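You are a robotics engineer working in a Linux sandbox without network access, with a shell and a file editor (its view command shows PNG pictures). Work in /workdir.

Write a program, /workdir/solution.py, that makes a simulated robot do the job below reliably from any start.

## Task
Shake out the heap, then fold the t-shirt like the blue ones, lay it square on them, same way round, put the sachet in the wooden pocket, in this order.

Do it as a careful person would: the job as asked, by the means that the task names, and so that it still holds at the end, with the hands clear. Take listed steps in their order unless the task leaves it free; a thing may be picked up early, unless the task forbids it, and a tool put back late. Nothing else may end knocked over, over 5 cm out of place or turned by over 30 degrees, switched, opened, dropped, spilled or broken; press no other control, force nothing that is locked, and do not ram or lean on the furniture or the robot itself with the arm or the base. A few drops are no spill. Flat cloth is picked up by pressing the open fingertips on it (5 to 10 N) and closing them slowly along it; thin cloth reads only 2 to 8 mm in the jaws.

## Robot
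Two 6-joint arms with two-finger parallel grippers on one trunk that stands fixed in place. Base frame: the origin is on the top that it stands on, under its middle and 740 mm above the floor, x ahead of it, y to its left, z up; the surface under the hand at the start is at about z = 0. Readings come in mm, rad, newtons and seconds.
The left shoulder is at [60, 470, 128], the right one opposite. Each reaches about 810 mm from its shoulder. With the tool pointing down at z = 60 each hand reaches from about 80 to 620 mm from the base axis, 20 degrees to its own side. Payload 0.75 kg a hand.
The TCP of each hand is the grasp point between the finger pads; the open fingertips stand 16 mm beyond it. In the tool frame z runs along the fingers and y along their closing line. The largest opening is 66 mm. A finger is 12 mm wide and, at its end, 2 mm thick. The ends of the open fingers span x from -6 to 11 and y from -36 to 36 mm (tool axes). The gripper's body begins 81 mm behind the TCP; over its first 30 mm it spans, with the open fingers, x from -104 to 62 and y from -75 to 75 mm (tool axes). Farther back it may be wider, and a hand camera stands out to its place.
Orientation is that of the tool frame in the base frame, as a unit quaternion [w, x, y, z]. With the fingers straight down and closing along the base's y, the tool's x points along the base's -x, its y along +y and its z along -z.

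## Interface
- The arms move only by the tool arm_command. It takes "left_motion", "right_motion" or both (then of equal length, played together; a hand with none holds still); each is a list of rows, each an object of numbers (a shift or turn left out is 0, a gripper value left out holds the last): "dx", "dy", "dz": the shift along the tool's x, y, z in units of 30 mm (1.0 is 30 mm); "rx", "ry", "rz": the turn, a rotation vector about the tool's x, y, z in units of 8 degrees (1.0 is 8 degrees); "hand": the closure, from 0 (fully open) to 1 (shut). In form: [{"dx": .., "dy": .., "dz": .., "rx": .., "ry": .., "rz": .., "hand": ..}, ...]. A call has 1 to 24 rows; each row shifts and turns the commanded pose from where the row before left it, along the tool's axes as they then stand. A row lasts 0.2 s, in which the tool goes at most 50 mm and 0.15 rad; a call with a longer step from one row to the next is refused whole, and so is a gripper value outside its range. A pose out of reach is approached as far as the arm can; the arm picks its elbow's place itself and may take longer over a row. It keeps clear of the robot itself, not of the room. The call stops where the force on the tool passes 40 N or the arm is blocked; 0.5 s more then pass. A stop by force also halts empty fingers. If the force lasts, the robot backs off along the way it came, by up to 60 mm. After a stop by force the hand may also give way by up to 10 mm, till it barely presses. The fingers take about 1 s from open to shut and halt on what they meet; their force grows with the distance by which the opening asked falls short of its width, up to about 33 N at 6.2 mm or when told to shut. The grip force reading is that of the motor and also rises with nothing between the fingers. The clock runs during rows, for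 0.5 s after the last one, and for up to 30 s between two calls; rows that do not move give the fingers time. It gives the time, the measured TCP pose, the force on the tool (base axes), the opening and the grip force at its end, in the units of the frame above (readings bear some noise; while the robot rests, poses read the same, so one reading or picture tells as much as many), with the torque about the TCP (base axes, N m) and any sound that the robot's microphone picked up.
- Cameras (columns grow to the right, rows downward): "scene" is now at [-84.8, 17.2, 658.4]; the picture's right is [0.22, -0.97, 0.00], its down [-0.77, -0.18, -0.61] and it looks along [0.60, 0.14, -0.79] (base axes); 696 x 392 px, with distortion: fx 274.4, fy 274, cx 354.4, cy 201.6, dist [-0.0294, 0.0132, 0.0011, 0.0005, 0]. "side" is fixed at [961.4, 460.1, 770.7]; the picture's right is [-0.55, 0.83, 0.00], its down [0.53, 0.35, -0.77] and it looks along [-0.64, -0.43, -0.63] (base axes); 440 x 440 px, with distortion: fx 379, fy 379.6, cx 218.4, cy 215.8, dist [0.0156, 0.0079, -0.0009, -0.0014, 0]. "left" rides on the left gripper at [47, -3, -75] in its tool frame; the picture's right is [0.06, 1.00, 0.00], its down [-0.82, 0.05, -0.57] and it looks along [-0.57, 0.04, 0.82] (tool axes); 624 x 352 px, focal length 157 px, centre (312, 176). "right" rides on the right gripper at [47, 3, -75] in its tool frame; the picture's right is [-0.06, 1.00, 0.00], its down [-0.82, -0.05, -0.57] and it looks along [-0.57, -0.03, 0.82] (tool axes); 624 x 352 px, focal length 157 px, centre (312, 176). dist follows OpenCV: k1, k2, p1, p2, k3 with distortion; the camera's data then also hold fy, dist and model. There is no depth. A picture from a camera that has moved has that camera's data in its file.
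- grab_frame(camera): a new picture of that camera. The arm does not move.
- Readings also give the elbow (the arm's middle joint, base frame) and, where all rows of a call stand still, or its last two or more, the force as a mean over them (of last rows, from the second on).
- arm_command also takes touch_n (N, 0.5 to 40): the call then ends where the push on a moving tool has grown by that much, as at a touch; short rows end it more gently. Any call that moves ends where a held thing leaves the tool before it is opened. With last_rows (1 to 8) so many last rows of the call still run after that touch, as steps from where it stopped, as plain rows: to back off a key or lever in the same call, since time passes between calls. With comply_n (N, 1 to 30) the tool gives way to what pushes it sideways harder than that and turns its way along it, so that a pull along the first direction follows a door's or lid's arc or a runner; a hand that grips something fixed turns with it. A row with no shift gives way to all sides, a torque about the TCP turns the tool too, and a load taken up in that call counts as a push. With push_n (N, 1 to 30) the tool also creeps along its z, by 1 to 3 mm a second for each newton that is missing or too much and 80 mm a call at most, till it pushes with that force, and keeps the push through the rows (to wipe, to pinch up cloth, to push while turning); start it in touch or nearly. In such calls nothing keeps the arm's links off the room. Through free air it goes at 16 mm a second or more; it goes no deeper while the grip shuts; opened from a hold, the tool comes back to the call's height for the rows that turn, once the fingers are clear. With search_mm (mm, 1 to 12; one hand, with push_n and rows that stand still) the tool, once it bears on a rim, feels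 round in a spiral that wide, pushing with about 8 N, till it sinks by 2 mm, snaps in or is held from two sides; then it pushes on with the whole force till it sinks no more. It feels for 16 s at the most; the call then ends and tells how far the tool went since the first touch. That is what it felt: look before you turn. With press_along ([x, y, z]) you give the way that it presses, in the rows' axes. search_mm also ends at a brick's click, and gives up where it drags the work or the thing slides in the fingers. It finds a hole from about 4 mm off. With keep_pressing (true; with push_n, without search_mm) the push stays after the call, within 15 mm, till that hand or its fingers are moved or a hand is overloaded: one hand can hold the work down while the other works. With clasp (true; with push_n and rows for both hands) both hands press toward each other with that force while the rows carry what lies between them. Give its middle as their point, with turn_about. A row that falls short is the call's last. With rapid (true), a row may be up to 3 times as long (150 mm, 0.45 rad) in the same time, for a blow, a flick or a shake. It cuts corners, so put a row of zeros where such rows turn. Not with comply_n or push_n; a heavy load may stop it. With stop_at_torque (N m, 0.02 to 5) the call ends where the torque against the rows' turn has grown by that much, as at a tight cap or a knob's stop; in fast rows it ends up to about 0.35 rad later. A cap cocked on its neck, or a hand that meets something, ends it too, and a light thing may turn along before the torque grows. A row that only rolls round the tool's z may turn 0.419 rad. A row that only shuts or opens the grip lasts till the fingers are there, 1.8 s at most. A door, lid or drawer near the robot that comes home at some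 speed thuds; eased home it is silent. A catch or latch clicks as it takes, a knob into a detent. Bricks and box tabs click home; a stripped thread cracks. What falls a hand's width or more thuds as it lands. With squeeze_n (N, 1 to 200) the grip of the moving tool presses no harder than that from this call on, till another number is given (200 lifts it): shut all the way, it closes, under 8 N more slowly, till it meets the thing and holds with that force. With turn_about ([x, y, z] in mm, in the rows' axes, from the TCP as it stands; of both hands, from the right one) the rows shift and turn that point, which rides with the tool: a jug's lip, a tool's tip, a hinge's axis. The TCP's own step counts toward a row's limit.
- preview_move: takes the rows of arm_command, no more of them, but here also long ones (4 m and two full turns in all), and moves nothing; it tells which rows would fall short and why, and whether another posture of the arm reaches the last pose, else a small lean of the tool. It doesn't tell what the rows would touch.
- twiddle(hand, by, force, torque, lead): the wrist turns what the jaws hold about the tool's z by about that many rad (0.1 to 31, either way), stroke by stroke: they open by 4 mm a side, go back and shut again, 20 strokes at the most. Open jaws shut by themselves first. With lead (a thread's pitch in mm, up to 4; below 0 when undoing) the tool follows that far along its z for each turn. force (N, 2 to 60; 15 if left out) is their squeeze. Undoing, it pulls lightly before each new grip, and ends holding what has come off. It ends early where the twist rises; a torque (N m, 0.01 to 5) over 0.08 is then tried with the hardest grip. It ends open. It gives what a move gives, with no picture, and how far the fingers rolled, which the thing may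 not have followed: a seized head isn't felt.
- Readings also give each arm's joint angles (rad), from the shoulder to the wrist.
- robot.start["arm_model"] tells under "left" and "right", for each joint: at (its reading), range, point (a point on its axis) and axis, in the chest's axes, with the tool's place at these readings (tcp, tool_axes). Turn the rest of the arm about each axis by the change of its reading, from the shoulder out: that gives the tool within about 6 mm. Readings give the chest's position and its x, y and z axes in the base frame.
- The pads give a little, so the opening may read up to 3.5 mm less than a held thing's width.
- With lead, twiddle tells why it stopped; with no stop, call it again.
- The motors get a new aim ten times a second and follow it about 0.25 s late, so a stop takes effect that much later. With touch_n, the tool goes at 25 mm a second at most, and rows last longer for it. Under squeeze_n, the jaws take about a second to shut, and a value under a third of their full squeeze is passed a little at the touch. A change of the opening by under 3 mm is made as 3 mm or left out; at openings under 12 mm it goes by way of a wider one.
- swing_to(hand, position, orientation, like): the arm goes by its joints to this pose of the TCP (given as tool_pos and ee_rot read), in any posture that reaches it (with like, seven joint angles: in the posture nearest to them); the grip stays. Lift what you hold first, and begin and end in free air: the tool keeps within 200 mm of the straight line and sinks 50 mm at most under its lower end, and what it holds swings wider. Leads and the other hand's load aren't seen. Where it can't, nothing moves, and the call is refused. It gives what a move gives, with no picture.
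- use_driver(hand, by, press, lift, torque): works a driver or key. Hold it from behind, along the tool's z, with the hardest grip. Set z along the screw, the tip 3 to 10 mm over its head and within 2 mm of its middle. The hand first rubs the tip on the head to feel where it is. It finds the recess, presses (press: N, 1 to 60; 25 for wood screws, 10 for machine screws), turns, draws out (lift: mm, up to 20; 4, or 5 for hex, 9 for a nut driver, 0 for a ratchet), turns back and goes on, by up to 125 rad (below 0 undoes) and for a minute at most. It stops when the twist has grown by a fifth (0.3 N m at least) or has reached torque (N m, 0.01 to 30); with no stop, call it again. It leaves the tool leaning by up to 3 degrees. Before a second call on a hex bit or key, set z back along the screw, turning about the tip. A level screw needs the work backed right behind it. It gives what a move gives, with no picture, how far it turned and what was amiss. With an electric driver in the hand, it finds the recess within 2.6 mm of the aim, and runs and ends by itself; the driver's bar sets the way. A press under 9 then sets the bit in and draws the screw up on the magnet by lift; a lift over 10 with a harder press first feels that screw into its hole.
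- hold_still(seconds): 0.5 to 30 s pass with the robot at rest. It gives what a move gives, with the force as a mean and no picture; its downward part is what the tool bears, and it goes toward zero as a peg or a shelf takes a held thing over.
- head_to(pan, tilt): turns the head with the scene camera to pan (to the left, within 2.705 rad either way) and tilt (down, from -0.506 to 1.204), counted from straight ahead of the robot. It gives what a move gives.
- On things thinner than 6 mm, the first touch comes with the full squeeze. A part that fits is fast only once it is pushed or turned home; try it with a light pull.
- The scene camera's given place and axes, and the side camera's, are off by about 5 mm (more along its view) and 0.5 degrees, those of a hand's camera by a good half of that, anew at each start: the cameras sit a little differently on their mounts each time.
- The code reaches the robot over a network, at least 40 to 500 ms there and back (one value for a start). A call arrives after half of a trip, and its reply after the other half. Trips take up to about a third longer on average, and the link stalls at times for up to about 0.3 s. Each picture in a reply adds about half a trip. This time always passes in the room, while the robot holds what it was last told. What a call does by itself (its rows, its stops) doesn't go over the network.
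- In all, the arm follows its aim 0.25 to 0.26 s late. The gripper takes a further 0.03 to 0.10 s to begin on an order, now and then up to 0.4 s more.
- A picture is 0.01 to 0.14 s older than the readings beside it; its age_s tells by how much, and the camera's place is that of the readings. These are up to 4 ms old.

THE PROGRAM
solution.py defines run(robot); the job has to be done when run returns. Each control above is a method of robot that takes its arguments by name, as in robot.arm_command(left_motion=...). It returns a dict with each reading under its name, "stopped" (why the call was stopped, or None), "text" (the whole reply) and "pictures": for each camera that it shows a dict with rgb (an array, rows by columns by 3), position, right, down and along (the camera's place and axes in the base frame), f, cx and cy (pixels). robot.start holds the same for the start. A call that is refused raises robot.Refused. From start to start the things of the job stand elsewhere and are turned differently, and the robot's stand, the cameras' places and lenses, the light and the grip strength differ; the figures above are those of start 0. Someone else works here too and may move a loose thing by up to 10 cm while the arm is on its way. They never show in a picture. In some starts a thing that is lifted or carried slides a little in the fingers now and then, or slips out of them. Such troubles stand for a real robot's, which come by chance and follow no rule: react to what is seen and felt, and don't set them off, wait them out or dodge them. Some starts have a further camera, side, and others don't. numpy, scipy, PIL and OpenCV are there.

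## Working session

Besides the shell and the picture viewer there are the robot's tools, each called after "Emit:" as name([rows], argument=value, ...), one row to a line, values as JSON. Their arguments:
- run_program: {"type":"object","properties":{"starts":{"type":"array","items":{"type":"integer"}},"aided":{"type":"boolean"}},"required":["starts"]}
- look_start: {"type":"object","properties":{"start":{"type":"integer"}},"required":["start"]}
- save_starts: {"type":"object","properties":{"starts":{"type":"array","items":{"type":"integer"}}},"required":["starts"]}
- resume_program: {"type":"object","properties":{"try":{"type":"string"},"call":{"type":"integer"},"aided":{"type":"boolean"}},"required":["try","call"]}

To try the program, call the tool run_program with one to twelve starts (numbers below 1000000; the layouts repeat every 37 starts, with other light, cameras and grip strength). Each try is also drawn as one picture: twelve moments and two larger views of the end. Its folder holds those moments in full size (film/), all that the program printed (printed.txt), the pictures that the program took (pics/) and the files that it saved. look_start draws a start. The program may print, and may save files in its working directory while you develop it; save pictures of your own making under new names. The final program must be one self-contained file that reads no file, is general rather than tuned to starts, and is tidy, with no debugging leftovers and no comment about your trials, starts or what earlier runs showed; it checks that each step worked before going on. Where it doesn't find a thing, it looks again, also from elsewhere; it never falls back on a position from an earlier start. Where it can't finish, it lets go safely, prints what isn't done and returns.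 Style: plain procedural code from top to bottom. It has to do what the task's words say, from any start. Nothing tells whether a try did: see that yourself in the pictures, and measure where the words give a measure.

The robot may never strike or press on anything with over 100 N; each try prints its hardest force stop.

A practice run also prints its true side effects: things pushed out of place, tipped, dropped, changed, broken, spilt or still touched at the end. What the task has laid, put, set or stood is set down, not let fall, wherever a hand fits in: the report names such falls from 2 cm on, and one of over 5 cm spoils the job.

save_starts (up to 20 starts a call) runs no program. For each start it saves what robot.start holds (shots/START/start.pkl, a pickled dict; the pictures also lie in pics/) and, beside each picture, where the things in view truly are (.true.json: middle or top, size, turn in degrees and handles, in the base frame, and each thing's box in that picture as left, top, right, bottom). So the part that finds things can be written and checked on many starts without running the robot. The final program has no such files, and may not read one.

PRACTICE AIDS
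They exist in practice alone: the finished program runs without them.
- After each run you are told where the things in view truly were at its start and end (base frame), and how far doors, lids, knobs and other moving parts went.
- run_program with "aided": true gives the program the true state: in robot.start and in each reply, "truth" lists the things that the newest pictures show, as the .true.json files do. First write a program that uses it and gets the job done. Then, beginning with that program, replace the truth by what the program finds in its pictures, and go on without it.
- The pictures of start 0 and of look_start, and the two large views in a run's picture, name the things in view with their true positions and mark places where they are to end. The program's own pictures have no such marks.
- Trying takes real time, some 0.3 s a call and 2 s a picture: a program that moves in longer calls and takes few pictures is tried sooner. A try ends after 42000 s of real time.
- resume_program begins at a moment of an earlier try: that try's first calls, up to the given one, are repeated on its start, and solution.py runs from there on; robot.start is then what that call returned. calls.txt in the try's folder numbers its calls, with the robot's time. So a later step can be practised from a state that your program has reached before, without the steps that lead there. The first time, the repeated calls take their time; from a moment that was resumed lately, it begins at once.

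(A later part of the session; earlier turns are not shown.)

View /workdir/view/m.png

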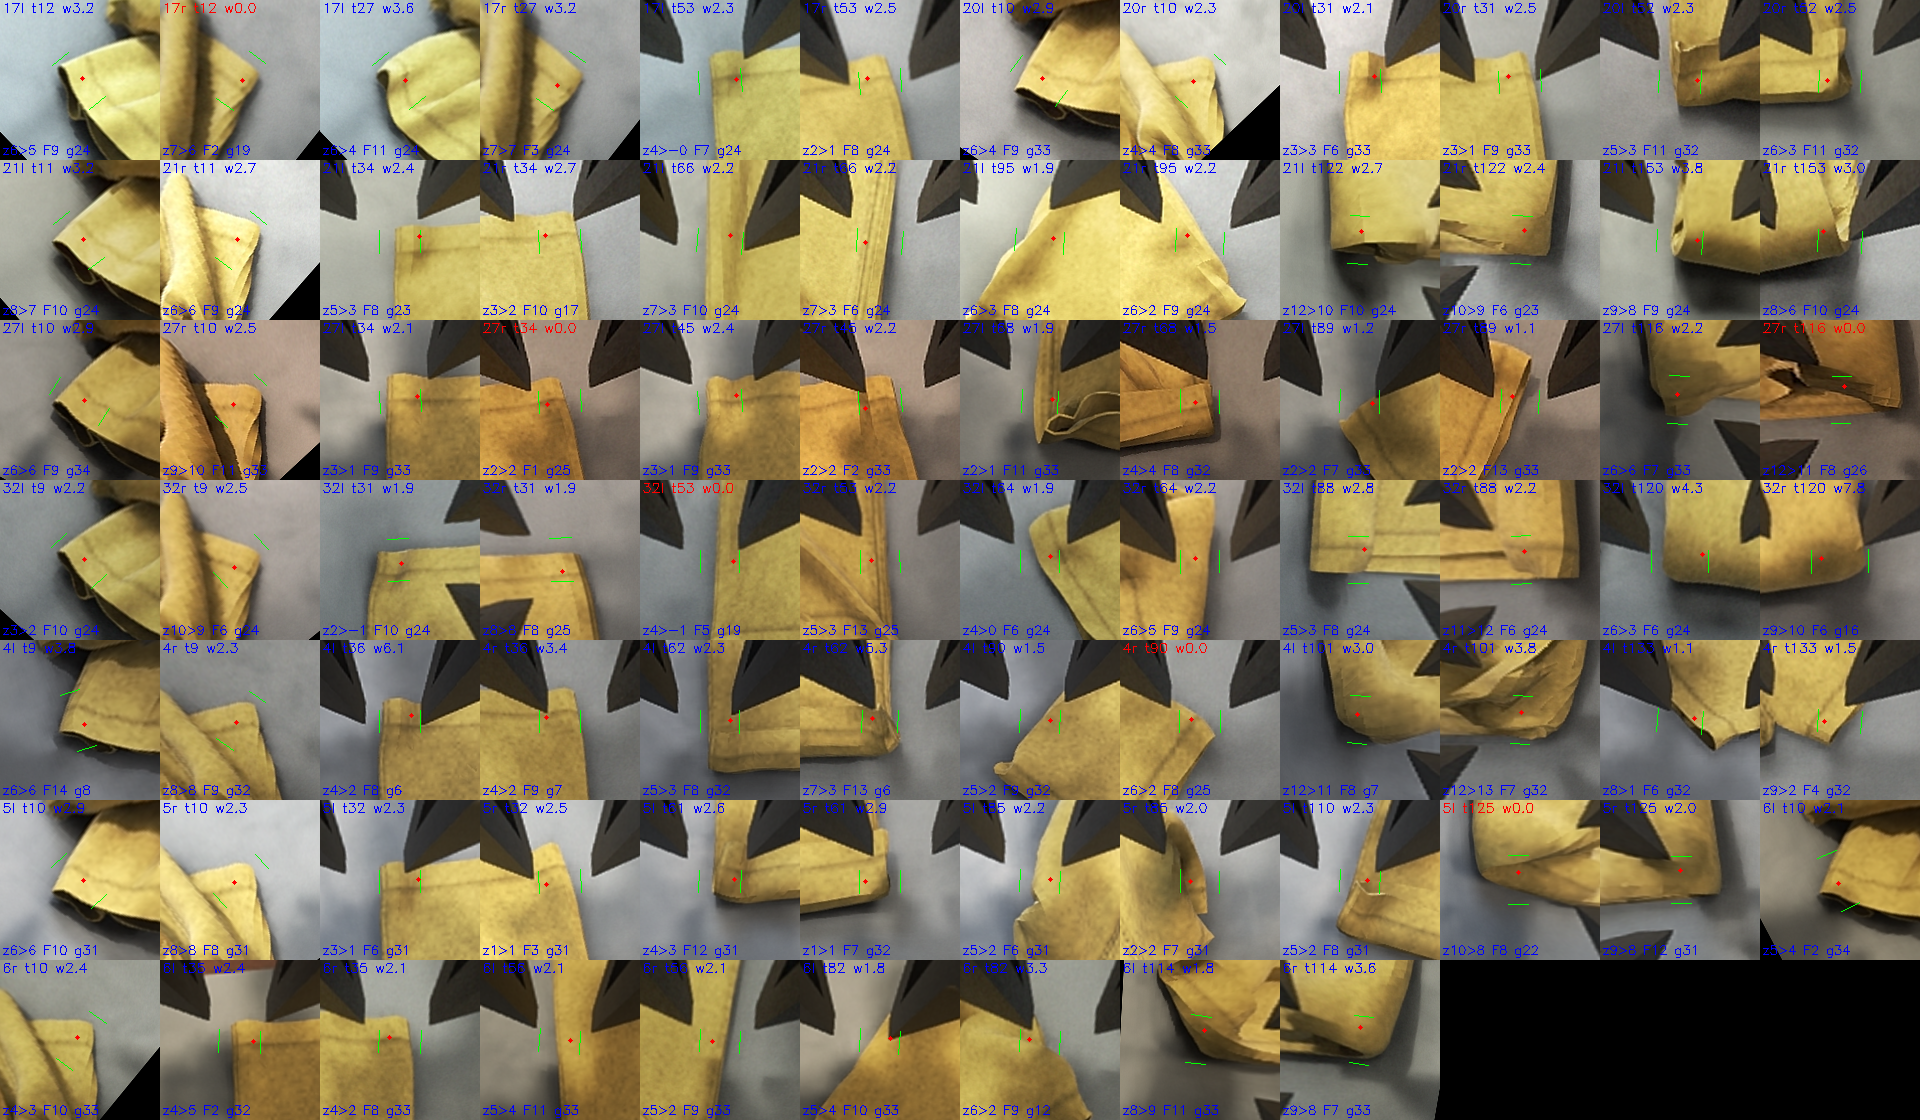

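```bash
cd /workdir; ls dev runs | head -150; wc -l dev/*.py; nproc
```

```text
dev:
base2.py
base3.py
cm.py
col.py
crop.py
dry.py
dry2.py
dry3.py
dry4.py
e1.py
e2.py
e3.py
eb.py
fake.py
fin.py
job3.py
job_s.py
layouts.py
lib.py
mk.sh
mont.py
overview.py
pin.py
run007.py
runner.py
t1.py
t2.py
t3.py
t4.py
t5.py
t6.py
t7.py
task.py
task2.py
task3.py
tv.py
vision.py
vision2.py
zoom.py

runs:
002_start1
004_start4
005_start17
006_start15
006_start17
006_start32
006_start4
007_start15
007_start17
007_start20
007_start21
007_start26
007_start27
007_start30
007_start32
007_start4
007_start5
007_start6
007_start9
008_start9
009_start6
010_start15
010_start17
010_start20
010_start21
010_start26
010_start27
010_start30
010_start32
010_start4
010_start5
010_start6
010_start9
011_start26
011_start32
011_start35
011_start5
012_start17
012_start20
012_start21
012_start27
012_start30
012_start4
012_start5
012_start6
013_start17
013_start20
013_start21
013_start27
013_start32
013_start4
013_start5
013_start6
   251 dev/base2.py
   116 dev/base3.py
    12 dev/cm.py
    26 dev/col.py
    14 dev/crop.py
    22 dev/dry.py
    10 dev/dry2.py
    23 dev/dry3.py
    25 dev/dry4.py
    21 dev/e1.py
    46 dev/e2.py
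    97 dev/e3.py
    34 dev/eb.py
    34 dev/fake.py
    12 dev/fin.py
    31 dev/job3.py
    10 dev/job_s.py
     4 dev/layouts.py
   122 dev/lib.py
    10 dev/mont.py
    15 dev/overview.py
    28 dev/pin.py
    26 dev/run007.py
     4 dev/runner.py
    13 dev/t1.py
    15 dev/t2.py
    15 dev/t3.py
    14 dev/t4.py
    15 dev/t5.py
    16 dev/t6.py
    24 dev/t7.py
   189 dev/task.py
   284 dev/task2.py
   210 dev/task3.py
    24 dev/tv.py
   173 dev/vision.py
   135 dev/vision2.py
    12 dev/zoom.py
  2132 total
2
```

```bash
cd /workdir; cat dev/mk.sh; cat dev/lib.py
```

```text
#!/bin/bash
cat /workdir/dev/lib.py "$@" > /workdir/solution.py; python3 -m py_compile /workdir/solution.py && date
import numpy as np, cv2, time
from scipy.spatial.transform import Rotation as Rot
HANDS=('left','right')
S={'cmd':{}, 'grip':{'left':0.,'right':0.}, 'r':None, 'n':0}
def log(*a):
    with open('log.txt','a') as f: print(*a,file=f)
def A(*a): return np.array(a,float)
def unit(v): v=np.asarray(v,float); return v/max(np.linalg.norm(v),1e-9)
def rot(q): return Rot.from_quat([q[1],q[2],q[3],q[0]]).as_matrix()
def quat(R): q=Rot.from_matrix(R).as_quat(); return [float(q[3]),float(q[0]),float(q[1]),float(q[2])]
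def rv(R): return Rot.from_matrix(R).as_rotvec()
def ex(v): return Rot.from_rotvec(v).as_matrix()
def pose(h): r=S['r']; return np.array(r[h+'_tool_pos'],float), rot(r[h+'_ee_rot'])
def shoulder(h): return A(60,470 if h=='left' else -470,128)
def frame(z,y):
    z=unit(z); y=unit(np.asarray(y,float)-z*np.dot(y,z)); return np.column_stack([np.cross(y,z),y,z])
def ori(yaw,tilt=0.):
    """heading yaw (deg) of the hand; tilt (deg) from straight down toward that heading"""
    a,t=np.radians(yaw),np.radians(tilt)
    return frame(A(np.cos(a)*np.sin(t),np.sin(a)*np.sin(t),-np.cos(t)),A(-np.sin(a),np.cos(a),0))
def radial(h,p): d=np.asarray(p)[:2]-shoulder(h)[:2]; return np.degrees(np.arctan2(d[1],d[0]))
def ik(h,p,R):
    w=np.asarray(p)-200*R[:,2]-shoulder(h)
    az=np.arctan2(w[1],w[0]); rr=np.hypot(w[0],w[1]); d=np.hypot(rr,w[2])
    c=(d*d-305.9**2-300**2)/(2*305.9*300)
    if abs(c)>1: return None
    e=np.arccos(c); a=np.arctan2(rr,w[2])-np.arctan2(300*np.sin(e),305.9+300*np.cos(e))
    f=a+e; u=A(np.cos(az),np.sin(az),0); side=A(-np.sin(az),np.cos(az),0)
    fz=u*np.sin(f)+A(0,0,np.cos(f)); fx=np.cross(side,fz)
    M=np.column_stack([fx,side,fz]).T@R
    q5=np.arccos(np.clip(M[2,2],-1,1)); q4=np.arctan2(M[1,2],M[0,2]); q6=np.arctan2(M[2,1],-M[2,0])
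    return A(az,a-0.197,e+0.197,q4,q5,q6)
def ok(h,p,R):
    q=ik(h,p,R)
    return q is not None and -1.7<q[1]<1.17 and 0.72<q[2]<2.9 and abs(q[3])<2.8 and 0.15<q[4]<2.12 and abs(q[5])<2.95
def begin(robot):
    S['robot']=robot; S['r']=robot.start
    for h in HANDS: S['cmd'][h]=pose(h); S['grip'][h]=0. if robot.start[h+'_gripper_width']>60 else (1. if robot.start[h+'_gripper_width']<15 else 1-robot.start[h+'_gripper_width']/66)
def truth(name='yellow t-shirt'):
    for t in S['r'].get('truth',[]) or []:
        if t['name']==name: return t
def show(tag,hands=HANDS):
    r=S['r']; s=f"[{tag}] t={r['time_s']} stop={r['stopped']}"
    for h in hands:
        p,R=pose(h); c,C=S['cmd'][h]
        s+=f"\n    {h[0]} p={np.round(p,1)} err={np.round(p-c,1)} ang={np.round(np.degrees(rv(R@C.T)),1)} F={r[h+'_force']} w={r[h+'_gripper_width']} g={r[h+'_grip_force']}"
    log(s)
def play(paths,**opt):
    n=max(len(v) for v in paths.values())
    for i0 in range(0,n,24):
        rows={}
        for h,path in paths.items():
            path=path+[path[-1]]*(n-len(path))
            p0,R0=S['cmd'][h]; out=[]
            for p,R,g in path[i0:i0+24]:
                d=R0.T@(p-p0)/30; w=np.degrees(rv(R0.T@R))/8
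                out.append(dict(dx=float(d[0]),dy=float(d[1]),dz=float(d[2]),rx=float(w[0]),ry=float(w[1]),rz=float(w[2]),hand=float(g)))
                p0,R0=np.array(p,float),R
            rows[h+'_motion']=out; S['cmd'][h]=(p0,R0); S['grip'][h]=g
        fast=any(np.linalg.norm([r['dx'],r['dy'],r['dz']])*30>49.5 or np.radians(np.linalg.norm([r['rx'],r['ry'],r['rz']])*8)>0.148 for v in rows.values() for r in v)
        S['r']=S['robot'].arm_command(**rows,**opt,**({'rapid':True} if fast else {}))
        short=[l for l in S['r']['text'].splitlines() if 'out of reach' in l]
        if S['r']['stopped'] or short:
            log('   STOPPED',S['r']['stopped'],short)
            for h in paths: S['cmd'][h]=pose(h)
            return False
    return True
def turn_between(h,a,b):
    """rotation vector from pose a to pose b, the long way round where the short one passes the wrist's stop"""
    w=rv(a[1].T@b[1]); qa,qb=ik(h,*a[:2]),ik(h,*b[:2])
    if qa is not None and qb is not None and abs(w[2])>1 and abs(qb[5]-qa[5]-w[2])>4: w=w*(1-2*np.pi/np.linalg.norm(w))
    return w
def seg(h,a,b,n):
    w=turn_between(h,a,b)
    return [(a[0]+(b[0]-a[0])*k/n,a[1]@ex(w*k/n),b[2]) for k in range(1,n+1)]
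def route(ways,step=45.,turn=0.14):
    """ways: hand -> list of (p,R,grip) (None keeps); both lists equally long"""
    cur={h:(*S['cmd'][h],S['grip'][h]) for h in ways}; paths={h:[] for h in ways}
    for i in range(len(next(iter(ways.values())))):
        nxt={}; pace=999.
        for h in ways:
            w=list(ways[h][i])+[None]*4
            pace=min(pace,w[3] or step)
            nxt[h]=tuple(c if x is None else (np.array(x,float) if k<2 else x) for k,(c,x) in enumerate(zip(cur[h],w)))
            if not ok(h,*nxt[h][:2]): log('   unreachable?',h,np.round(nxt[h][0]),ik(h,*nxt[h][:2]))
        n=max(1,*[int(np.ceil(max(np.linalg.norm(nxt[h][0]-cur[h][0])/pace,np.linalg.norm(turn_between(h,cur[h],nxt[h]))/(turn*max(1,pace/50))))) for h in ways])
        for h in ways: paths[h]+=seg(h,cur[h],nxt[h],n)
        cur=nxt
    return paths
def go(step=45.,turn=0.14,opt={},**ways):
    return play(route({h:(w if isinstance(w,list) else [w]) for h,w in ways.items()},step,turn),**opt)
def grip(g,hands,n=1,**opt):
    paths={}
    for h in hands:
        g0=S['grip'][h]; paths[h]=[(*S['cmd'][h],g0+(g-g0)*k/n) for k in range(1,n+1)]
    return play(paths,**opt)
def snap(*cams):
    out=[]
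    for c in cams:
        r=S['robot'].grab_frame(camera=c); out.append(r['pictures'][c])
        if 'truth' in r: S['r']['truth']=r['truth']
    return out[0] if len(out)==1 else out
def head(pan,tilt): S['r']=S['robot'].head_to(pan=pan,tilt=tilt)
def project(cam,P):
    P=np.asarray(P,float)-cam['position']
    x,y,z=P@cam['right'],P@cam['down'],P@cam['along']; x,y=x/z,y/z
    k1,k2,p1,p2,k3=cam.get('dist',[0]*5); r2=x*x+y*y; g=1+r2*(k1+r2*(k2+r2*k3))
    return np.stack([cam['cx']+cam['f']*(x*g+2*p1*x*y+p2*(r2+2*x*x)),cam['cy']+cam.get('fy',cam['f'])*(y*g+p1*(r2+2*y*y)+2*p2*x*y)],-1)
def rays(cam,uv):
    K=A([cam['f'],0,cam['cx']],[0,cam.get('fy',cam['f']),cam['cy']],[0,0,1])
    n=cv2.undistortPoints(np.asarray(uv,float).reshape(-1,1,2),K,np.array(cam.get('dist',[0.]*5),float)).reshape(-1,2)
    return n[:,:1]*cam['right']+n[:,1:]*cam['down']+cam['along']
def onplane(cam,uv,z=0.):
    d=rays(cam,uv); return cam['position']+d*((z-cam['position'][2])/d[:,2:])
def top(cam,z=0.,x=(-100,700),y=(-550,550),mm=2.):
    X,Y=np.meshgrid(np.arange(x[1],x[0],-mm),np.arange(y[1],y[0],-mm),indexing='ij')
    uv=project(cam,np.stack([X,Y,np.full_like(X,z)],-1)).astype(np.float32)
    return cv2.remap(cam['rgb'],uv[...,0],uv[...,1],cv2.INTER_CUBIC)

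def tcp(tip,R): return np.asarray(tip,float)-16*R[:,2]
def tip(h): p,R=pose(h); return p+16*R[:,2]
def at(xy,z,R,g=None,pace=None): return (tcp(A(xy[0],xy[1],z),R),R,g,pace)
```

```bash
cd /workdir; cat dev/base3.py
```

```text
SIDE={'left':1,'right':-1}
FAST=95.
HALF=94.
V={}
def tr():
    t=truth()
    if t: log('   truth',{k:v for k,v in t.items() if k not in('name','box')})
def closure(mm): return 1-mm/66
def tipped(R,toward,tilt): return ex(lift(perp(along(toward)),0)*-np.radians(tilt))@R
def reach(h,points,head,least=0,toward=None,most=56):
    """hand with that heading, tilted no more than it takes to reach all the points"""
    for tilt in np.arange(least,most+1,2.):
        R=tipped(ori(head),head if toward is None else toward,tilt)
        if all(ok(h,tcp(p,R),R) for p in points): return R
    log('   no reach',h,np.round(points)); return R
def aloft(h,xy,z,least,pace=None):
    return at(xy,z,reach(h,[lift(xy,z)],radial(h,xy),least,most=88),None,pace)
def within(h,p,R):
    """R, or R tilted away from the shoulder until the fingertips reach p"""
    for tilt in np.arange(0,80,2.):
        Q=tipped(R,radial(h,p),tilt)
        if ok(h,tcp(p,Q),Q): return Q
    return R
def way(h,xy,z,R,grip=None,pace=None): return at(xy,z,within(h,lift(xy,z),R),grip,pace)
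def aim(h): p,R=S['cmd'][h]; return p+16*R[:,2],R
def park_pose(h): return at((200,420*SIDE[h]),265,ori(-25*SIDE[h],20),None,FAST)
def raised(h,z,pace=None): p,R=aim(h); return way(h,p,max(p[2],z),R,None,pace)
def look():
    cam=snap('scene'); return cam,find_shirt(cam,S['table'])
def hand_view(h,z):
    """picture of a hand's camera with its own fingers blacked out, as colour maps on level z"""
    cam=snap(h); v,u=np.indices(cam['rgb'].shape[:2])
    gap=0.77*S['r'][h+'_gripper_width']-9+0.25*(v-143)
    cam['rgb']=np.maximum(cam['rgb'],1)*((v<134)|((np.abs(u-cam['cx'])<gap)&(v<260)))[...,None]
    return cam if z is None else colours(cam,z)
def match_view(h,c,shirt,target):
    """where this hand finds the shirt, less where the scene camera found it"""
    prior=S['bias'][h]; i,j=cells(target+prior).round().astype(int); n,m=55,14
    cut=lambda img,r:np.pad(img.astype(np.float32),r)[j:j+2*r+1,i:i+2*r+1]
    k=(np.arange(-n,n+1)*CELL)**2
    weight=cut(c['seen'],n)*np.exp(-(k[:,None]+k)/(2*50.**2)).astype(np.float32)
    mine=cut(c['yellow'],n); i,j=cells(target).round().astype(int)
    miss=cv2.matchTemplate(cut(shirt,n+m),weight*(1-2*mine),cv2.TM_CCORR)+(weight*mine).sum()
    k=(np.arange(-m,m+1)*CELL)**2
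    dy,dx=np.unravel_index((miss+0.12*(k[:,None]+k)).argmin(),miss.shape)
    found=prior-A(dx-m,dy-m)*CELL
    log('   match',h,np.round(found,1),'miss',round(float(miss[dy,dx])),'of',round(float(weight.sum())))
    return found
def edge_along(c,p,out,span):
    """how far from p the yellow ends on the line along out"""
    s=np.arange(-span,span,1.); P=p+s[:,None]*out
    y,seen=(np.mean([sample(c[n],P+k*perp(out)) for k in(-4,0,4)],0) for n in('yellow','seen'))
    score=np.cumsum((y-0.5)*seen); i=score.argmax()
    return s[i] if score[i]>1.5 and score[i]-score[-1]>1.5 else None
def hold(h,edge,out,bite,gap=8.,tilt=0.,**more):
    """plan of a pinch across an edge: one fingertip that far in on the cloth, the other just outside"""
    head=max((heading(perp(out)),heading(-perp(out))),key=lambda a:along(a)@along(0.7*radial(h,edge)))
    return dict(edge=edge,out=out,bite=bite,gap=gap,R=reach(h,[lift(edge,-5),lift(edge,45)],head,tilt),**more)
def middle(g,edge): return edge+g['out']*(g['gap']-g['bite'])/2
def holding(hands): return all(S['r'][h+'_gripper_width']>0.7 for h in hands)
def hover(T,G,z):
    ways={}
    for h,g in G.items():
        c=closure(g['bite']+g['gap'])
        ways[h]=[way(h,T[h]-0.15*(T[h]-aim(h)[0][:2]),z+55,g['R'],c,FAST),way(h,T[h],z,g['R'],c)]
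    return go(**ways)
def press_shut(T,G,surface=3.):
    go(**{h:at(T[h],surface+13,G[h]['R'],None,22) for h in G})
    depth={h:np.linalg.norm(T[h]-shoulder(h)[:2])/75 for h in G}
    off={h:np.clip(tip(h)[:2]-T[h],-6,6)+1.5*along(radial(h,T[h])) for h in G}
    go(**{h:at(T[h]-off[h],surface-depth[h],G[h]['R'],None,12) for h in G}); show('down',G)
    paths={}
    for h,g in G.items():
        p,R=S['cmd'][h]; p=p-A(0,0,np.clip((V.get('F',7)-S['r'][h+'_force'][2])*depth[h]/5,-6,10))
        shift=-lift(g['out'],0)*g.get('follow',0.35)*(g['bite']+g['gap'])
        paths[h]=[(p,R,S['grip'][h])]+[(p+shift*k,R,1.) for k in(0,0.3,0.65,1,1,1)]
        paths[h][1]=(p+0.05*shift,R,1.)
    play(paths,squeeze_n=30)
    if any(S['r'][h+'_grip_force']<8 and S['r'][h+'_gripper_width']>5 for h in G): grip(1.,G)
    show('pinch',G)
    return holding(G)
def pinch(shirt,G,surface=3.,z=3.,top=0.):
    hover({h:middle(g,g['edge'])+S['bias'][h] for h,g in G.items()},G,surface+top+36); T={}
    for h,g in G.items():
        c=hand_view(h,z); S['bias'][h]=match_view(h,c,shirt,g['edge']); e=g['edge']+S['bias'][h]; d=[None,None]
        if 'side' in g:
            d[0]=edge_along(c,e-g['out']*g['bite']*0.8+g['side']*g['inset'],g['side'],16); e=e+g['side']*(d[0] or 0)
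        if not g.get('blind'):
            d[1]=edge_along(c,e,g['out'],16); e=e+g['out']*(d[1] or 0)
        log('   side, edge',d); g['found']=e-S['bias'][h]; T[h]=middle(g,e)
    held=press_shut(T,G,surface)
    if V.get('pics'): snap(*G)
    if not held: log('   MISSED')
    return held
def let_go(hands,opening=24,sweep=None):
    paths={h:[(*S['cmd'][h],closure(opening))] for h in hands}; ways={}
    for h in hands:
        S['grip'][h]=closure(opening); p,R=aim(h); q=p[:2]+(sweep[h] if sweep else 0)
        ways[h]=[way(h,q,p[2]+8,R,None,14),way(h,q,p[2]+45,R,None,30),way(h,q+25*along(radial(h,q)+180),max(125,p[2]+45),R,None,FAST),park_pose(h)]
    rest=route(ways)
    return play({h:paths[h]+rest[h] for h in hands})
def shake(times,drop=80):
    paths={}
    for h in HANDS:
        p,R=S['cmd'][h]; low=p-A(0,0,drop); paths[h]=[(low,R,1.),(low,R,1.),(p,R,1.),(p,R,1.)]*times
    return paths
def spot(x,h,u,v): return place(A(u,v*SIDE[h]),x)
def rim(shirt,x,h): return to_frame(outline(shirt,2.),x)*[1,SIDE[h]]
def width_at(P,u): return P[np.abs(P[:,0]-u)<5,1].max()
def outward(x,h): return perp(along(x[2]))*SIDE[h]
def measure_strip(shirt,x):
    edge=outline(shirt)
    P=to_frame(edge,x); (l,el),(r,er)=side_line(P,20,385,1),side_line(P,20,385,-1)
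    x=A(*place(A(0,(l[0]+r[0])/2),x),x[2]+np.degrees(np.arctan((l[1]+r[1])/2)))
    P=to_frame(edge,x); log('strip',[(u,round(width_at(P,u)),round(width_at(P*[1,-1],u))) for u in range(20,400,60)],'ext',np.round(P.min(0)),np.round(P.max(0)))
    return x,P
```

```bash
cd /workdir; cat dev/task3.py
```

```text
def leaning(h,R,x,tilt): return tipped(R,x[2]-90*SIDE[h],tilt)
def choose_place(cam,rim,x_best,xs):
    c=colours(cam,0); things=solid_part(c['wood']|c['blue']|c['purple'],6)
    shirt=find_shirt(cam,S['table'])
    if shirt is not None: things&=~grown(shirt,8)
    room=signed_distance(things|~S['table']); rim=np.array([(u,s*v) for u,v in rim for s in(-1,1)],float)
    spots=np.array([(x,y) for x in xs for y in range(-130,131,5)],float)
    clear=sample(room,spots[:,None]+rim).min(1)
    best=(np.minimum(clear,24)-0.15*np.abs(spots[:,1]+V.get('yc',55))-0.2*np.abs(spots[:,0]-x_best)).argmax()
    log('place',spots[best],'clear',round(clear[best]))
    return spots[best]
def spread_heap(cam,shirt):
    x1,yc=choose_place(cam,[(0,235),(40,215),(90,165),(200,165),(325,165)],165,range(135,200,5))
    a,b=far_ends(cam,shirt); out=unit(a-b); ends={'left':a,'right':b}
    T={h:ends[h]-SIDE[h]*out*12 for h in HANDS}
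    G={h:dict(out=out,bite=18,gap=18,follow=0,R=reach(h,[lift(T[h],0),lift(T[h],110)],radial(h,T[h]),24)) for h in HANDS}
    hover(T,G,70)
    for h in HANDS:
        c=hand_view(h,5); deep=-signed_distance(c['yellow']|~c['seen'])
        P=GRID[(deep>=10)&c['yellow']&c['seen']&(np.linalg.norm(GRID-T[h],axis=-1)<55)]
        if len(P): T[h]=P[(P@out*SIDE[h]-0.35*np.linalg.norm(P-T[h],axis=1)).argmax()]
    if not press_shut(T,G): return False
    half=185; side=lambda h,x:A(x,yc+SIDE[h]*half)
    if not go(**{h:[raised(h,90),aloft(h,(side(h,380)+T[h])/2,290,40),aloft(h,side(h,380),450,55)] for h in HANDS}): return False
    while half<220:
        pull=S['r']['right_force'][1]-S['r']['left_force'][1]; log('   half',half,'pull',round(pull,1))
        if pull>7: break
        half+=18
        if not go(**{h:aloft(h,side(h,380),450,55) for h in HANDS}): return False
    half-=4
    if not play(shake(2)): return False
    if not go(**{h:[aloft(h,side(h,x1+390),375,55),aloft(h,side(h,x1+240),240,40),aloft(h,side(h,x1),20,20)] for h in HANDS}): return False
    let_go(HANDS,34); return True
def lay_from_hem(cam,shirt,a,b):
    x0,yc=choose_place(cam,[(0,160),(120,160),(245,195),(290,215),(330,230),(385,135),(425,55),(420,0)],125,range(95,160,5))
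    t=unit(b-a); u=perp(t); ends=dict(zip(HANDS,sorted([(a,-t),(b,t)],key=lambda e:-e[0][1]))); across=V.get('s2','across')=='across'
    if across: G={h:hold(h,p+14*u,o,V.get('b2',18),side=-u,inset=14,follow=0.45) for h,(p,o) in ends.items()}
    else: G={h:hold(h,p-14*o,-u,V.get('b2',18),tilt=15,side=o,inset=14) for h,(p,o) in ends.items()}
    if not pinch(shirt,G): return False
    half=np.linalg.norm(aim('left')[0]-aim('right')[0])/2+V.get('tense',2); log('   half',half)
    side=lambda h,x:A(x,yc+SIDE[h]*half)+S['bias'][h]*[1,0]
    if not go(**{h:[raised(h,70),aloft(h,side(h,np.clip(a[0],320,460)),330,50),aloft(h,side(h,460),535,72)] for h in HANDS}): return False
    if V.get('n2',1) and not play(shake(V.get('n2',1))): return False
    show('shaken'); snap('side')
    end={h:reach(h,[lift(side(h,x0+14),0)],0,0) if across else reach(h,[lift(side(h,x0+14),0)],-90*SIDE[h],15) for h in HANDS}
    if not go(**{h:[aloft(h,side(h,590),440,65),aloft(h,side(h,400),290,45),way(h,side(h,x0+90),70,end[h]),at(side(h,x0+14),5,end[h],None,30)] for h in HANDS}): return False
    show('laid'); let_go(HANDS,22,{h:(A(0,SIDE[h]*14) if across else A(-14,0)) for h in HANDS}); return True
def turn_over(h,x,u,L,line,R,top):
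    """carry the pinched edge, L from the fold, over it; then move it on until the fold lies on the line"""
    b=S['bias'][h]; k=V.get('k',0.93); pivot=line+5; short=16
    pts=[(pivot+k*L*np.cos(a),4+k*L*np.sin(a)) for a in np.radians([40,70,105,135])]+[(pivot-L+short,top+8)]
    if not go(**{h:[way(h,spot(x,h,u,a)+b,z,R,None,28) for a,z in pts]}): return False
    v=pts[-1][0]; c=hand_view(h,10)
    seen=[edge_along(c,spot(x,h,u+du,line+12)+b,outward(x,h),45) for du in(0,-8,-16)]; seen=[d+12 for d in seen if d is not None]
    move=np.clip(2*np.median(seen),-10,60) if seen else short
    log('   fold',h,'L',round(L),'beyond the line',seen,'move',move)
    if not go(**{h:way(h,spot(x,h,u,v-move)+b,top,R,None,15)}): return False
    return let_go([h],22,{h:-outward(x,h)*V.get('sw3',18)})
def fold_sides(shirt,x,U,bite,line,tops,hands=HANDS):
    G={}; L={}
    for h in hands:
        v=width_at(rim(shirt,x,h),U[h]); G[h]=hold(h,spot(x,h,U[h],v),outward(x,h),bite); log('side',h,round(U[h]),round(v))
    if not pinch(shirt,G): return False
    for h in hands: L[h]=to_frame(G[h]['found'],x)[1]*SIDE[h]-bite-line-5
    if len(hands)>1 and not go(right=way('right',spot(x,'right',U['right'],line+5+0.96*L['right'])+S['bias']['right'],4+0.25*L['right'],leaning('right',G['right']['R'],x,25),None,28)): return False
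    return all(turn_over(h,x,U[h],L[h],line,G[h]['R'],top) for h,top in zip(hands,tops))
def fold_corners(shirt,x):
    hands=[h for h in HANDS if width_at(rim(shirt,x,h),V.get('cu',60))>115]
    return not hands or fold_sides(shirt,x,{h:V.get('cu',60) for h in hands},V.get('b4',16),V.get('l4',90),(8,8),hands)
def fold_sleeves(shirt,x):
    U={}
    for h in HANDS:
        P=rim(shirt,x,h); P=P[(P[:,0]>255)&(P[:,0]<365)]; U[h]=np.clip(P[P[:,1].argmax(),0]-V.get('su',14),285,330)
    return fold_sides(shirt,x,U,V.get('b3',17),HALF,(9,13))
def fold_hem(shirt,x):
    x,P=measure_strip(shirt,x); top=P[np.abs(P[:,1])<80,0].max(); line=top-V.get('len',224); G={}; at_v={}
    for h in HANDS:
        Q=rim(shirt,x,h); Q=Q[Q[:,0]<70]; at_v[h]=v=np.clip(width_at(Q,Q[:,0].min()+25)-V.get('in5',20),58,85); u=Q[np.abs(Q[:,1]-v)<6,0].min()
        G[h]=hold(h,spot(x,h,u,v),-along(x[2]),V.get('b5',22),tilt=28)
    if not pinch(shirt,G,5.,6.): return None
    def arc(angles,short=0,z=None):
        ways={}
        for h,g in G.items():
            L=line+6-to_frame(g['found'],x)[0]-g['bite']; ways[h]=[]
            for a in np.radians(angles):
                r=L*(1-0.1*np.sin(2*a)**2-0.05*np.sin(a)); p=spot(x,h,line+6-r*np.cos(a)-short,at_v[h])+S['bias'][h]; height=z or 5+r*np.sin(a)
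                ways[h].append(at(p,height,reach(h,[lift(p,height)],x[2]-90*SIDE[h],28),None,35))
        return ways
    first=arc([20,45,70,95,120,145]); last=arc([180],22,45)
    if not go(**{h:first[h]+last[h] for h in HANDS}): return None
    cam=snap('scene'); seen=find_shirt(cam,S['table'],14); P=to_frame(outline(seen),x); fold=np.median(np.sort(P[np.abs(P[:,1])<55,0])[:25])
    move=np.clip(2*(line-fold),-10,60); log('   hem fold at',round(fold),'line',round(line),'move',round(move))
    if not go(**arc([180],22-move,22)): return None
    let_go(HANDS,24,{h:along(x[2])*18 for h in HANDS}); return x
def board_rim(n=8):
    k=np.linspace(-1,1,n); e=np.ones(n)
    return np.vstack([np.c_[k,e],np.c_[k,-e],np.c_[e,k],np.c_[-e,k]])*BOARD/2+A(POCKET,0)
def work_pose(board,packet):
    """a free place for the board, at which both hands reach the pile"""
    clear=signed_distance(packet); table=-signed_distance(S['table']); rim=board_rim(); best=None
    corner=GRID[packet][(GRID[packet]@A(-1,1)).argmax()]
    for a in range(-50,11,5):
        spots=np.array([(x,y) for x in range(120,330,10) for y in range(100,460,10)],float); turned=lambda P:spots[:,None]+place(np.atleast_2d(P),A(0,0,a))
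        P=turned(rim); short=lambda d,least:np.maximum(least-d.min(1),0)
        cost=6*(short(sample(clear,P),24)+short(sample(table,P),-10)+short(np.linalg.norm(P-shoulder('left')[:2],axis=-1),135)+short(np.linalg.norm(P,axis=-1),80))
        cost+=3*short(np.linalg.norm(P-corner,axis=-1),45)+3*short(turned(A(PILE_AHEAD-160,-80))[...,0],180)
        far=np.linalg.norm(turned(A([PILE_AHEAD+105,-80],[PILE_AHEAD-150,-80]))-shoulder('right')[:2],axis=-1)
        cost+=np.maximum(far-[680,670],0).sum(1)+0.04*np.linalg.norm(spots-board[:2],axis=1)+0.3*abs(a-board[2])+0.4*abs(a+10)
        i=cost.argmin()
        if best is None or cost[i]<best[0]: best=(cost[i],A(*spots[i],a),far[i])
    log('work pose',best); return best[1]
def board_truth():
    t=truth('wooden pocket')
    if t: log('   true board',t['top'],t['yaw']-90)
def slide_board(board,goal):
    """take the board by the side wall of its pocket and slide it to goal"""
    h='left'; wall=A(-4,V.get('wall',61)); R=reach(h,[lift(place(wall,board),10)],board[2]); opening=closure(50)
    p=place(wall,board)+S['bias'][h]*0.5
    if not go(left=[way(h,p,150,R,opening,FAST),way(h,p,52,R)]): return False
    seen=match_board(hand_view(h,None),board); log('   board',np.round(board,1),'by hand',seen if seen is None else np.round(seen,1))
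    if seen is None: seen=board
    R=reach(h,[lift(place(wall,seen),10)],seen[2]); p=place(wall,seen); lag=np.clip(tip(h)-aim(h)[0],-8,8)
    if not go(left=[at(p-0.6*lag[:2],36,R),at(p-0.6*lag[:2],14-lag[2],R,None,15)]): return False
    grip(1.,[h],5,squeeze_n=40); show('wall',[h])
    if not 3<S['r']['left_gripper_width']<13: return False
    start=aim(h)[0]; z=start[2]+V.get('relief',6); now=board; to=goal.copy()
    for attempt in range(3):
        ways=[]
        for k in(0.25,0.5,0.75,1):
            x=now+k*(to-now); ways.append(way(h,start[:2]+place(wall,x)-place(wall,board),z,ex(A(0,0,np.radians(x[2]-board[2])))@R,None,18))
        if not go(turn=0.05,left=ways): return False
        show('slid',[h]); found=find_board(snap('scene'),goal); log('   at',found,'goal',goal,'torque',S['r']['left_torque']); board_truth()
        if found is None or(np.linalg.norm(found[:2]-goal[:2])<8 and abs(found[2]-goal[2])<3.5): break
        now,to=to,to+np.clip(goal-found,[-25,-25,-12],[25,25,12])
    grip(closure(26),[h],2); p,R=aim(h)
    return go(left=[way(h,p,60,R,None,25),way(h,p,170,R,None,FAST),park_pose(h)])
def on_pile(cam,pile):
    """how the yellow shirt lies on the pile: its collar end and far end, its middle at both, its width"""
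    P=to_frame(outline(find_shirt(cam,S['table'],PILE_TOP+12)),pile); collar=np.percentile(P[np.abs(P[:,1])<75,0],2); far=np.median(np.sort(P[np.abs(P[:,1])<45,0])[-25:])
    (l,_),(r,_)=side_line(P,collar+45,far-25,1),side_line(P,collar+45,far-25,-1); mid=(l+r)/2
    return dict(collar=collar,far=far,near_v=mid[0]-90*mid[1],far_v=mid[0]+100*mid[1],width=l[0]-r[0])
def lay_on_pile(cam,x,pile):
    shirt=find_shirt(cam,S['table'],14)
    P=to_frame(outline(shirt),x); top=P[np.abs(P[:,1])<80,0].max(); G={}; side=V.get('g6','fold')=='side'
    u0=np.median(np.sort(P[np.abs(P[:,1])<50,0])[:20])
    for h in HANDS:
        Q=rim(shirt,x,h); v=width_at(Q,u0+28); u=Q[np.abs(Q[:,1]-v+22)<6,0].min()
        if side:
            G[h]=hold(h,spot(x,h,u+V.get('in6',18),v),outward(x,h),V.get('b6',20),follow=0.45); G[h]['R']=leaning(h,G[h]['R'],x,12)
        else: G[h]=hold(h,spot(x,h,u,v-V.get('in6',18)),-along(x[2]),V.get('b6',26),tilt=12 if h=='left' else 36)
        log('packet',h,'length',round(top-u),'half',round(v))
    if not pinch(shirt,G,5.,12.,12.): return False
    bias=dict(S['bias']); start={h:aim(h)[0][:2] for h in HANDS}; half=np.linalg.norm(start['left']-start['right'])/2+V.get('t6',2)
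    inset=V.get('in6',18) if side else 10; hang=top-u0-inset; end=min(top-u0,229)/2-inset+V.get('e6',0); pace=V.get('p6',30)
    R={h:ex(A(0,0,np.radians(pile[2]-x[2])))@G[h]['R'] for h in HANDS}
    def both(*points):
        return {h:[way(h,place(A(u,SIDE[h]*half+v),pile)+bias[h],PILE_TOP+z,R[h],None,speed) for u,v,z,speed in points] for h in HANDS}
    rise={h:[way(h,start[h]+8*along(x[2]),45,G[h]['R']),way(h,start[h]+V.get('up',60)*along(x[2]),hang+25,G[h]['R']),way(h,start[h]+V.get('up',60)*along(x[2]),PILE_TOP+hang+30,G[h]['R'])] for h in HANDS}
    if not go(step=35,**rise): return False
    snap('side'); near=far=0.; back=end-hang
    for attempt in range(3):
        if not go(**both((back-40,near,hang+25,35),(back-34,near,hang-16,pace),(back+15,near,hang-24,pace),(back+0.5*hang,(near+far)/2,0.5*hang+4,pace),(end-35,far,45,pace),(end-8,far,22,15))): return False
        show('laid'); m=on_pile(snap('scene'),pile); log('   on pile',{k:round(v,1) for k,v in m.items()}); tr()
        if attempt==0: snap('side')
        late=m['collar']+min(top-u0,229)/2; far-=np.clip(m['far_v'],-25,25)
        if attempt==2 or(abs(m['near_v'])<8 and late<7): break
        if not go(**both((end-45,far,50,pace),(back+0.5*hang,near,0.5*hang+15,35),(back,near,hang+25,35))): return False
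        near-=np.clip(m['near_v'],-30,30)
        if late>0: end-=late+2; back=end-hang
    if not go(**both((end-8-np.clip(late,-25,0),far,V.get('z6',9),12))): return False
    show('set'); let_go(HANDS,V.get('r6',30),{h:(outward(pile,h)*10 if side else along(pile[2])*V.get('sw6',14)) for h in HANDS}); return True
def take_sachet(h,x,level):
    head=max((x[2]+k*180 for k in(-1,0,1)),key=lambda a:along(a)@along(0.6*radial(h,x[:2]))); p=x[:2]+22*along(head)
    R=reach(h,[lift(p,0),lift(p,60)],head)
    if not go(**{h:[way(h,p,150,R,0.,FAST),way(h,p,level+62,R)]}): return False
    cam=hand_view(h,None); seen=find_sachet(cam,np.linalg.norm(GRID-x[:2],axis=-1)<140); log('   sachet',np.round(x),'by hand',seen if seen is None else np.round(seen),truth('sachet'))
    if seen is None: return False
    p=seen[:2]; R=reach(h,[lift(p,0),lift(p,60)],head+(seen[2]-head+90)%180-90)
    if not go(**{h:at(p,level+34,R)}): return False
    lag=np.clip(tip(h)-aim(h)[0],-9,9)
    if not go(**{h:at(p-lag[:2],level+7-lag[2],R,None,16)}): return False
    grip(1.,[h],2,squeeze_n=9); show('sachet',[h]); S['held']=tip(h)[2]-level
    return 30<S['r'][h+'_gripper_width']<50
def set_down(h,p,R,level):
    if not go(**{h:way(h,p,level+S['held']+12,R,None,14)}): return False
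    lag=tip(h)-aim(h)[0]; go(**{h:way(h,p,level+S['held']-lag[2]-2,R,None,7)}); show('set down',[h])
    grip(closure(S['r'][h+'_gripper_width']+12),[h],3); p,R=aim(h)
    return go(**{h:[way(h,p,p[2]+35,R,None,20),way(h,p,160,R,None,FAST),park_pose(h)]})
def put_in_pocket(board):
    h='left'; R=reach(h,[lift(board[:2],10)],board[2]-90); p,Q=aim(h); z=S['held']+41
    if not go(left=[way(h,p,z-20,Q,None,15),way(h,place(A(-5,-230),board),z-8,R),way(h,place(A(-5,-165),board),z,R)],step=36): return False
    lag=np.clip(tip(h)[2]-z,-12,0); log('   lag',lag)
    if not go(left=[way(h,place(A(-5,-140),board),z-lag,R,None,15),way(h,place(A(-5,40),board),z-lag,R)],step=36): return False
    seen=match_board(hand_view(h,None),board); log('   pocket',np.round(board,1),'by hand',seen if seen is None else np.round(seen,1)); board_truth()
    if seen is None: seen=board
    R=reach(h,[lift(seen[:2],10)],seen[2]-90)
    if not go(left=way(h,seen[:2],z-4,R,None,20)): return False
    return set_down(h,seen[:2]-np.clip(tip(h)[:2]-aim(h)[0][:2],-8,8),R,8)
def stow_sachet(board):
    for attempt in range(6):
        cam=snap('scene'); x=find_sachet(cam,grown(S['table'],10)); found=find_board(cam,board); board=board if found is None else found
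        if x is None: return False
        u,v=to_frame(x,board); log('sachet',np.round(x),'in pocket frame',round(u),round(v),truth('sachet'))
        if abs(u)<34 and abs(v)<70: return True
        h='left' if np.linalg.norm(x[:2]-shoulder('left')[:2])<570 else 'right'
        if take_sachet(h,x,6 if -45<u<60 and abs(v)<115 else 0):
            p,Q=aim(h); R=ori(0); spot=A(265,15)
            if put_in_pocket(board) if h=='left' else go(step=36,right=[way(h,p,p[2]+16,Q,None,15),way(h,spot,p[2]+16,R)]) and set_down(h,spot,R,0): continue
        show('failed'); let_go([h],66)
    return False
```

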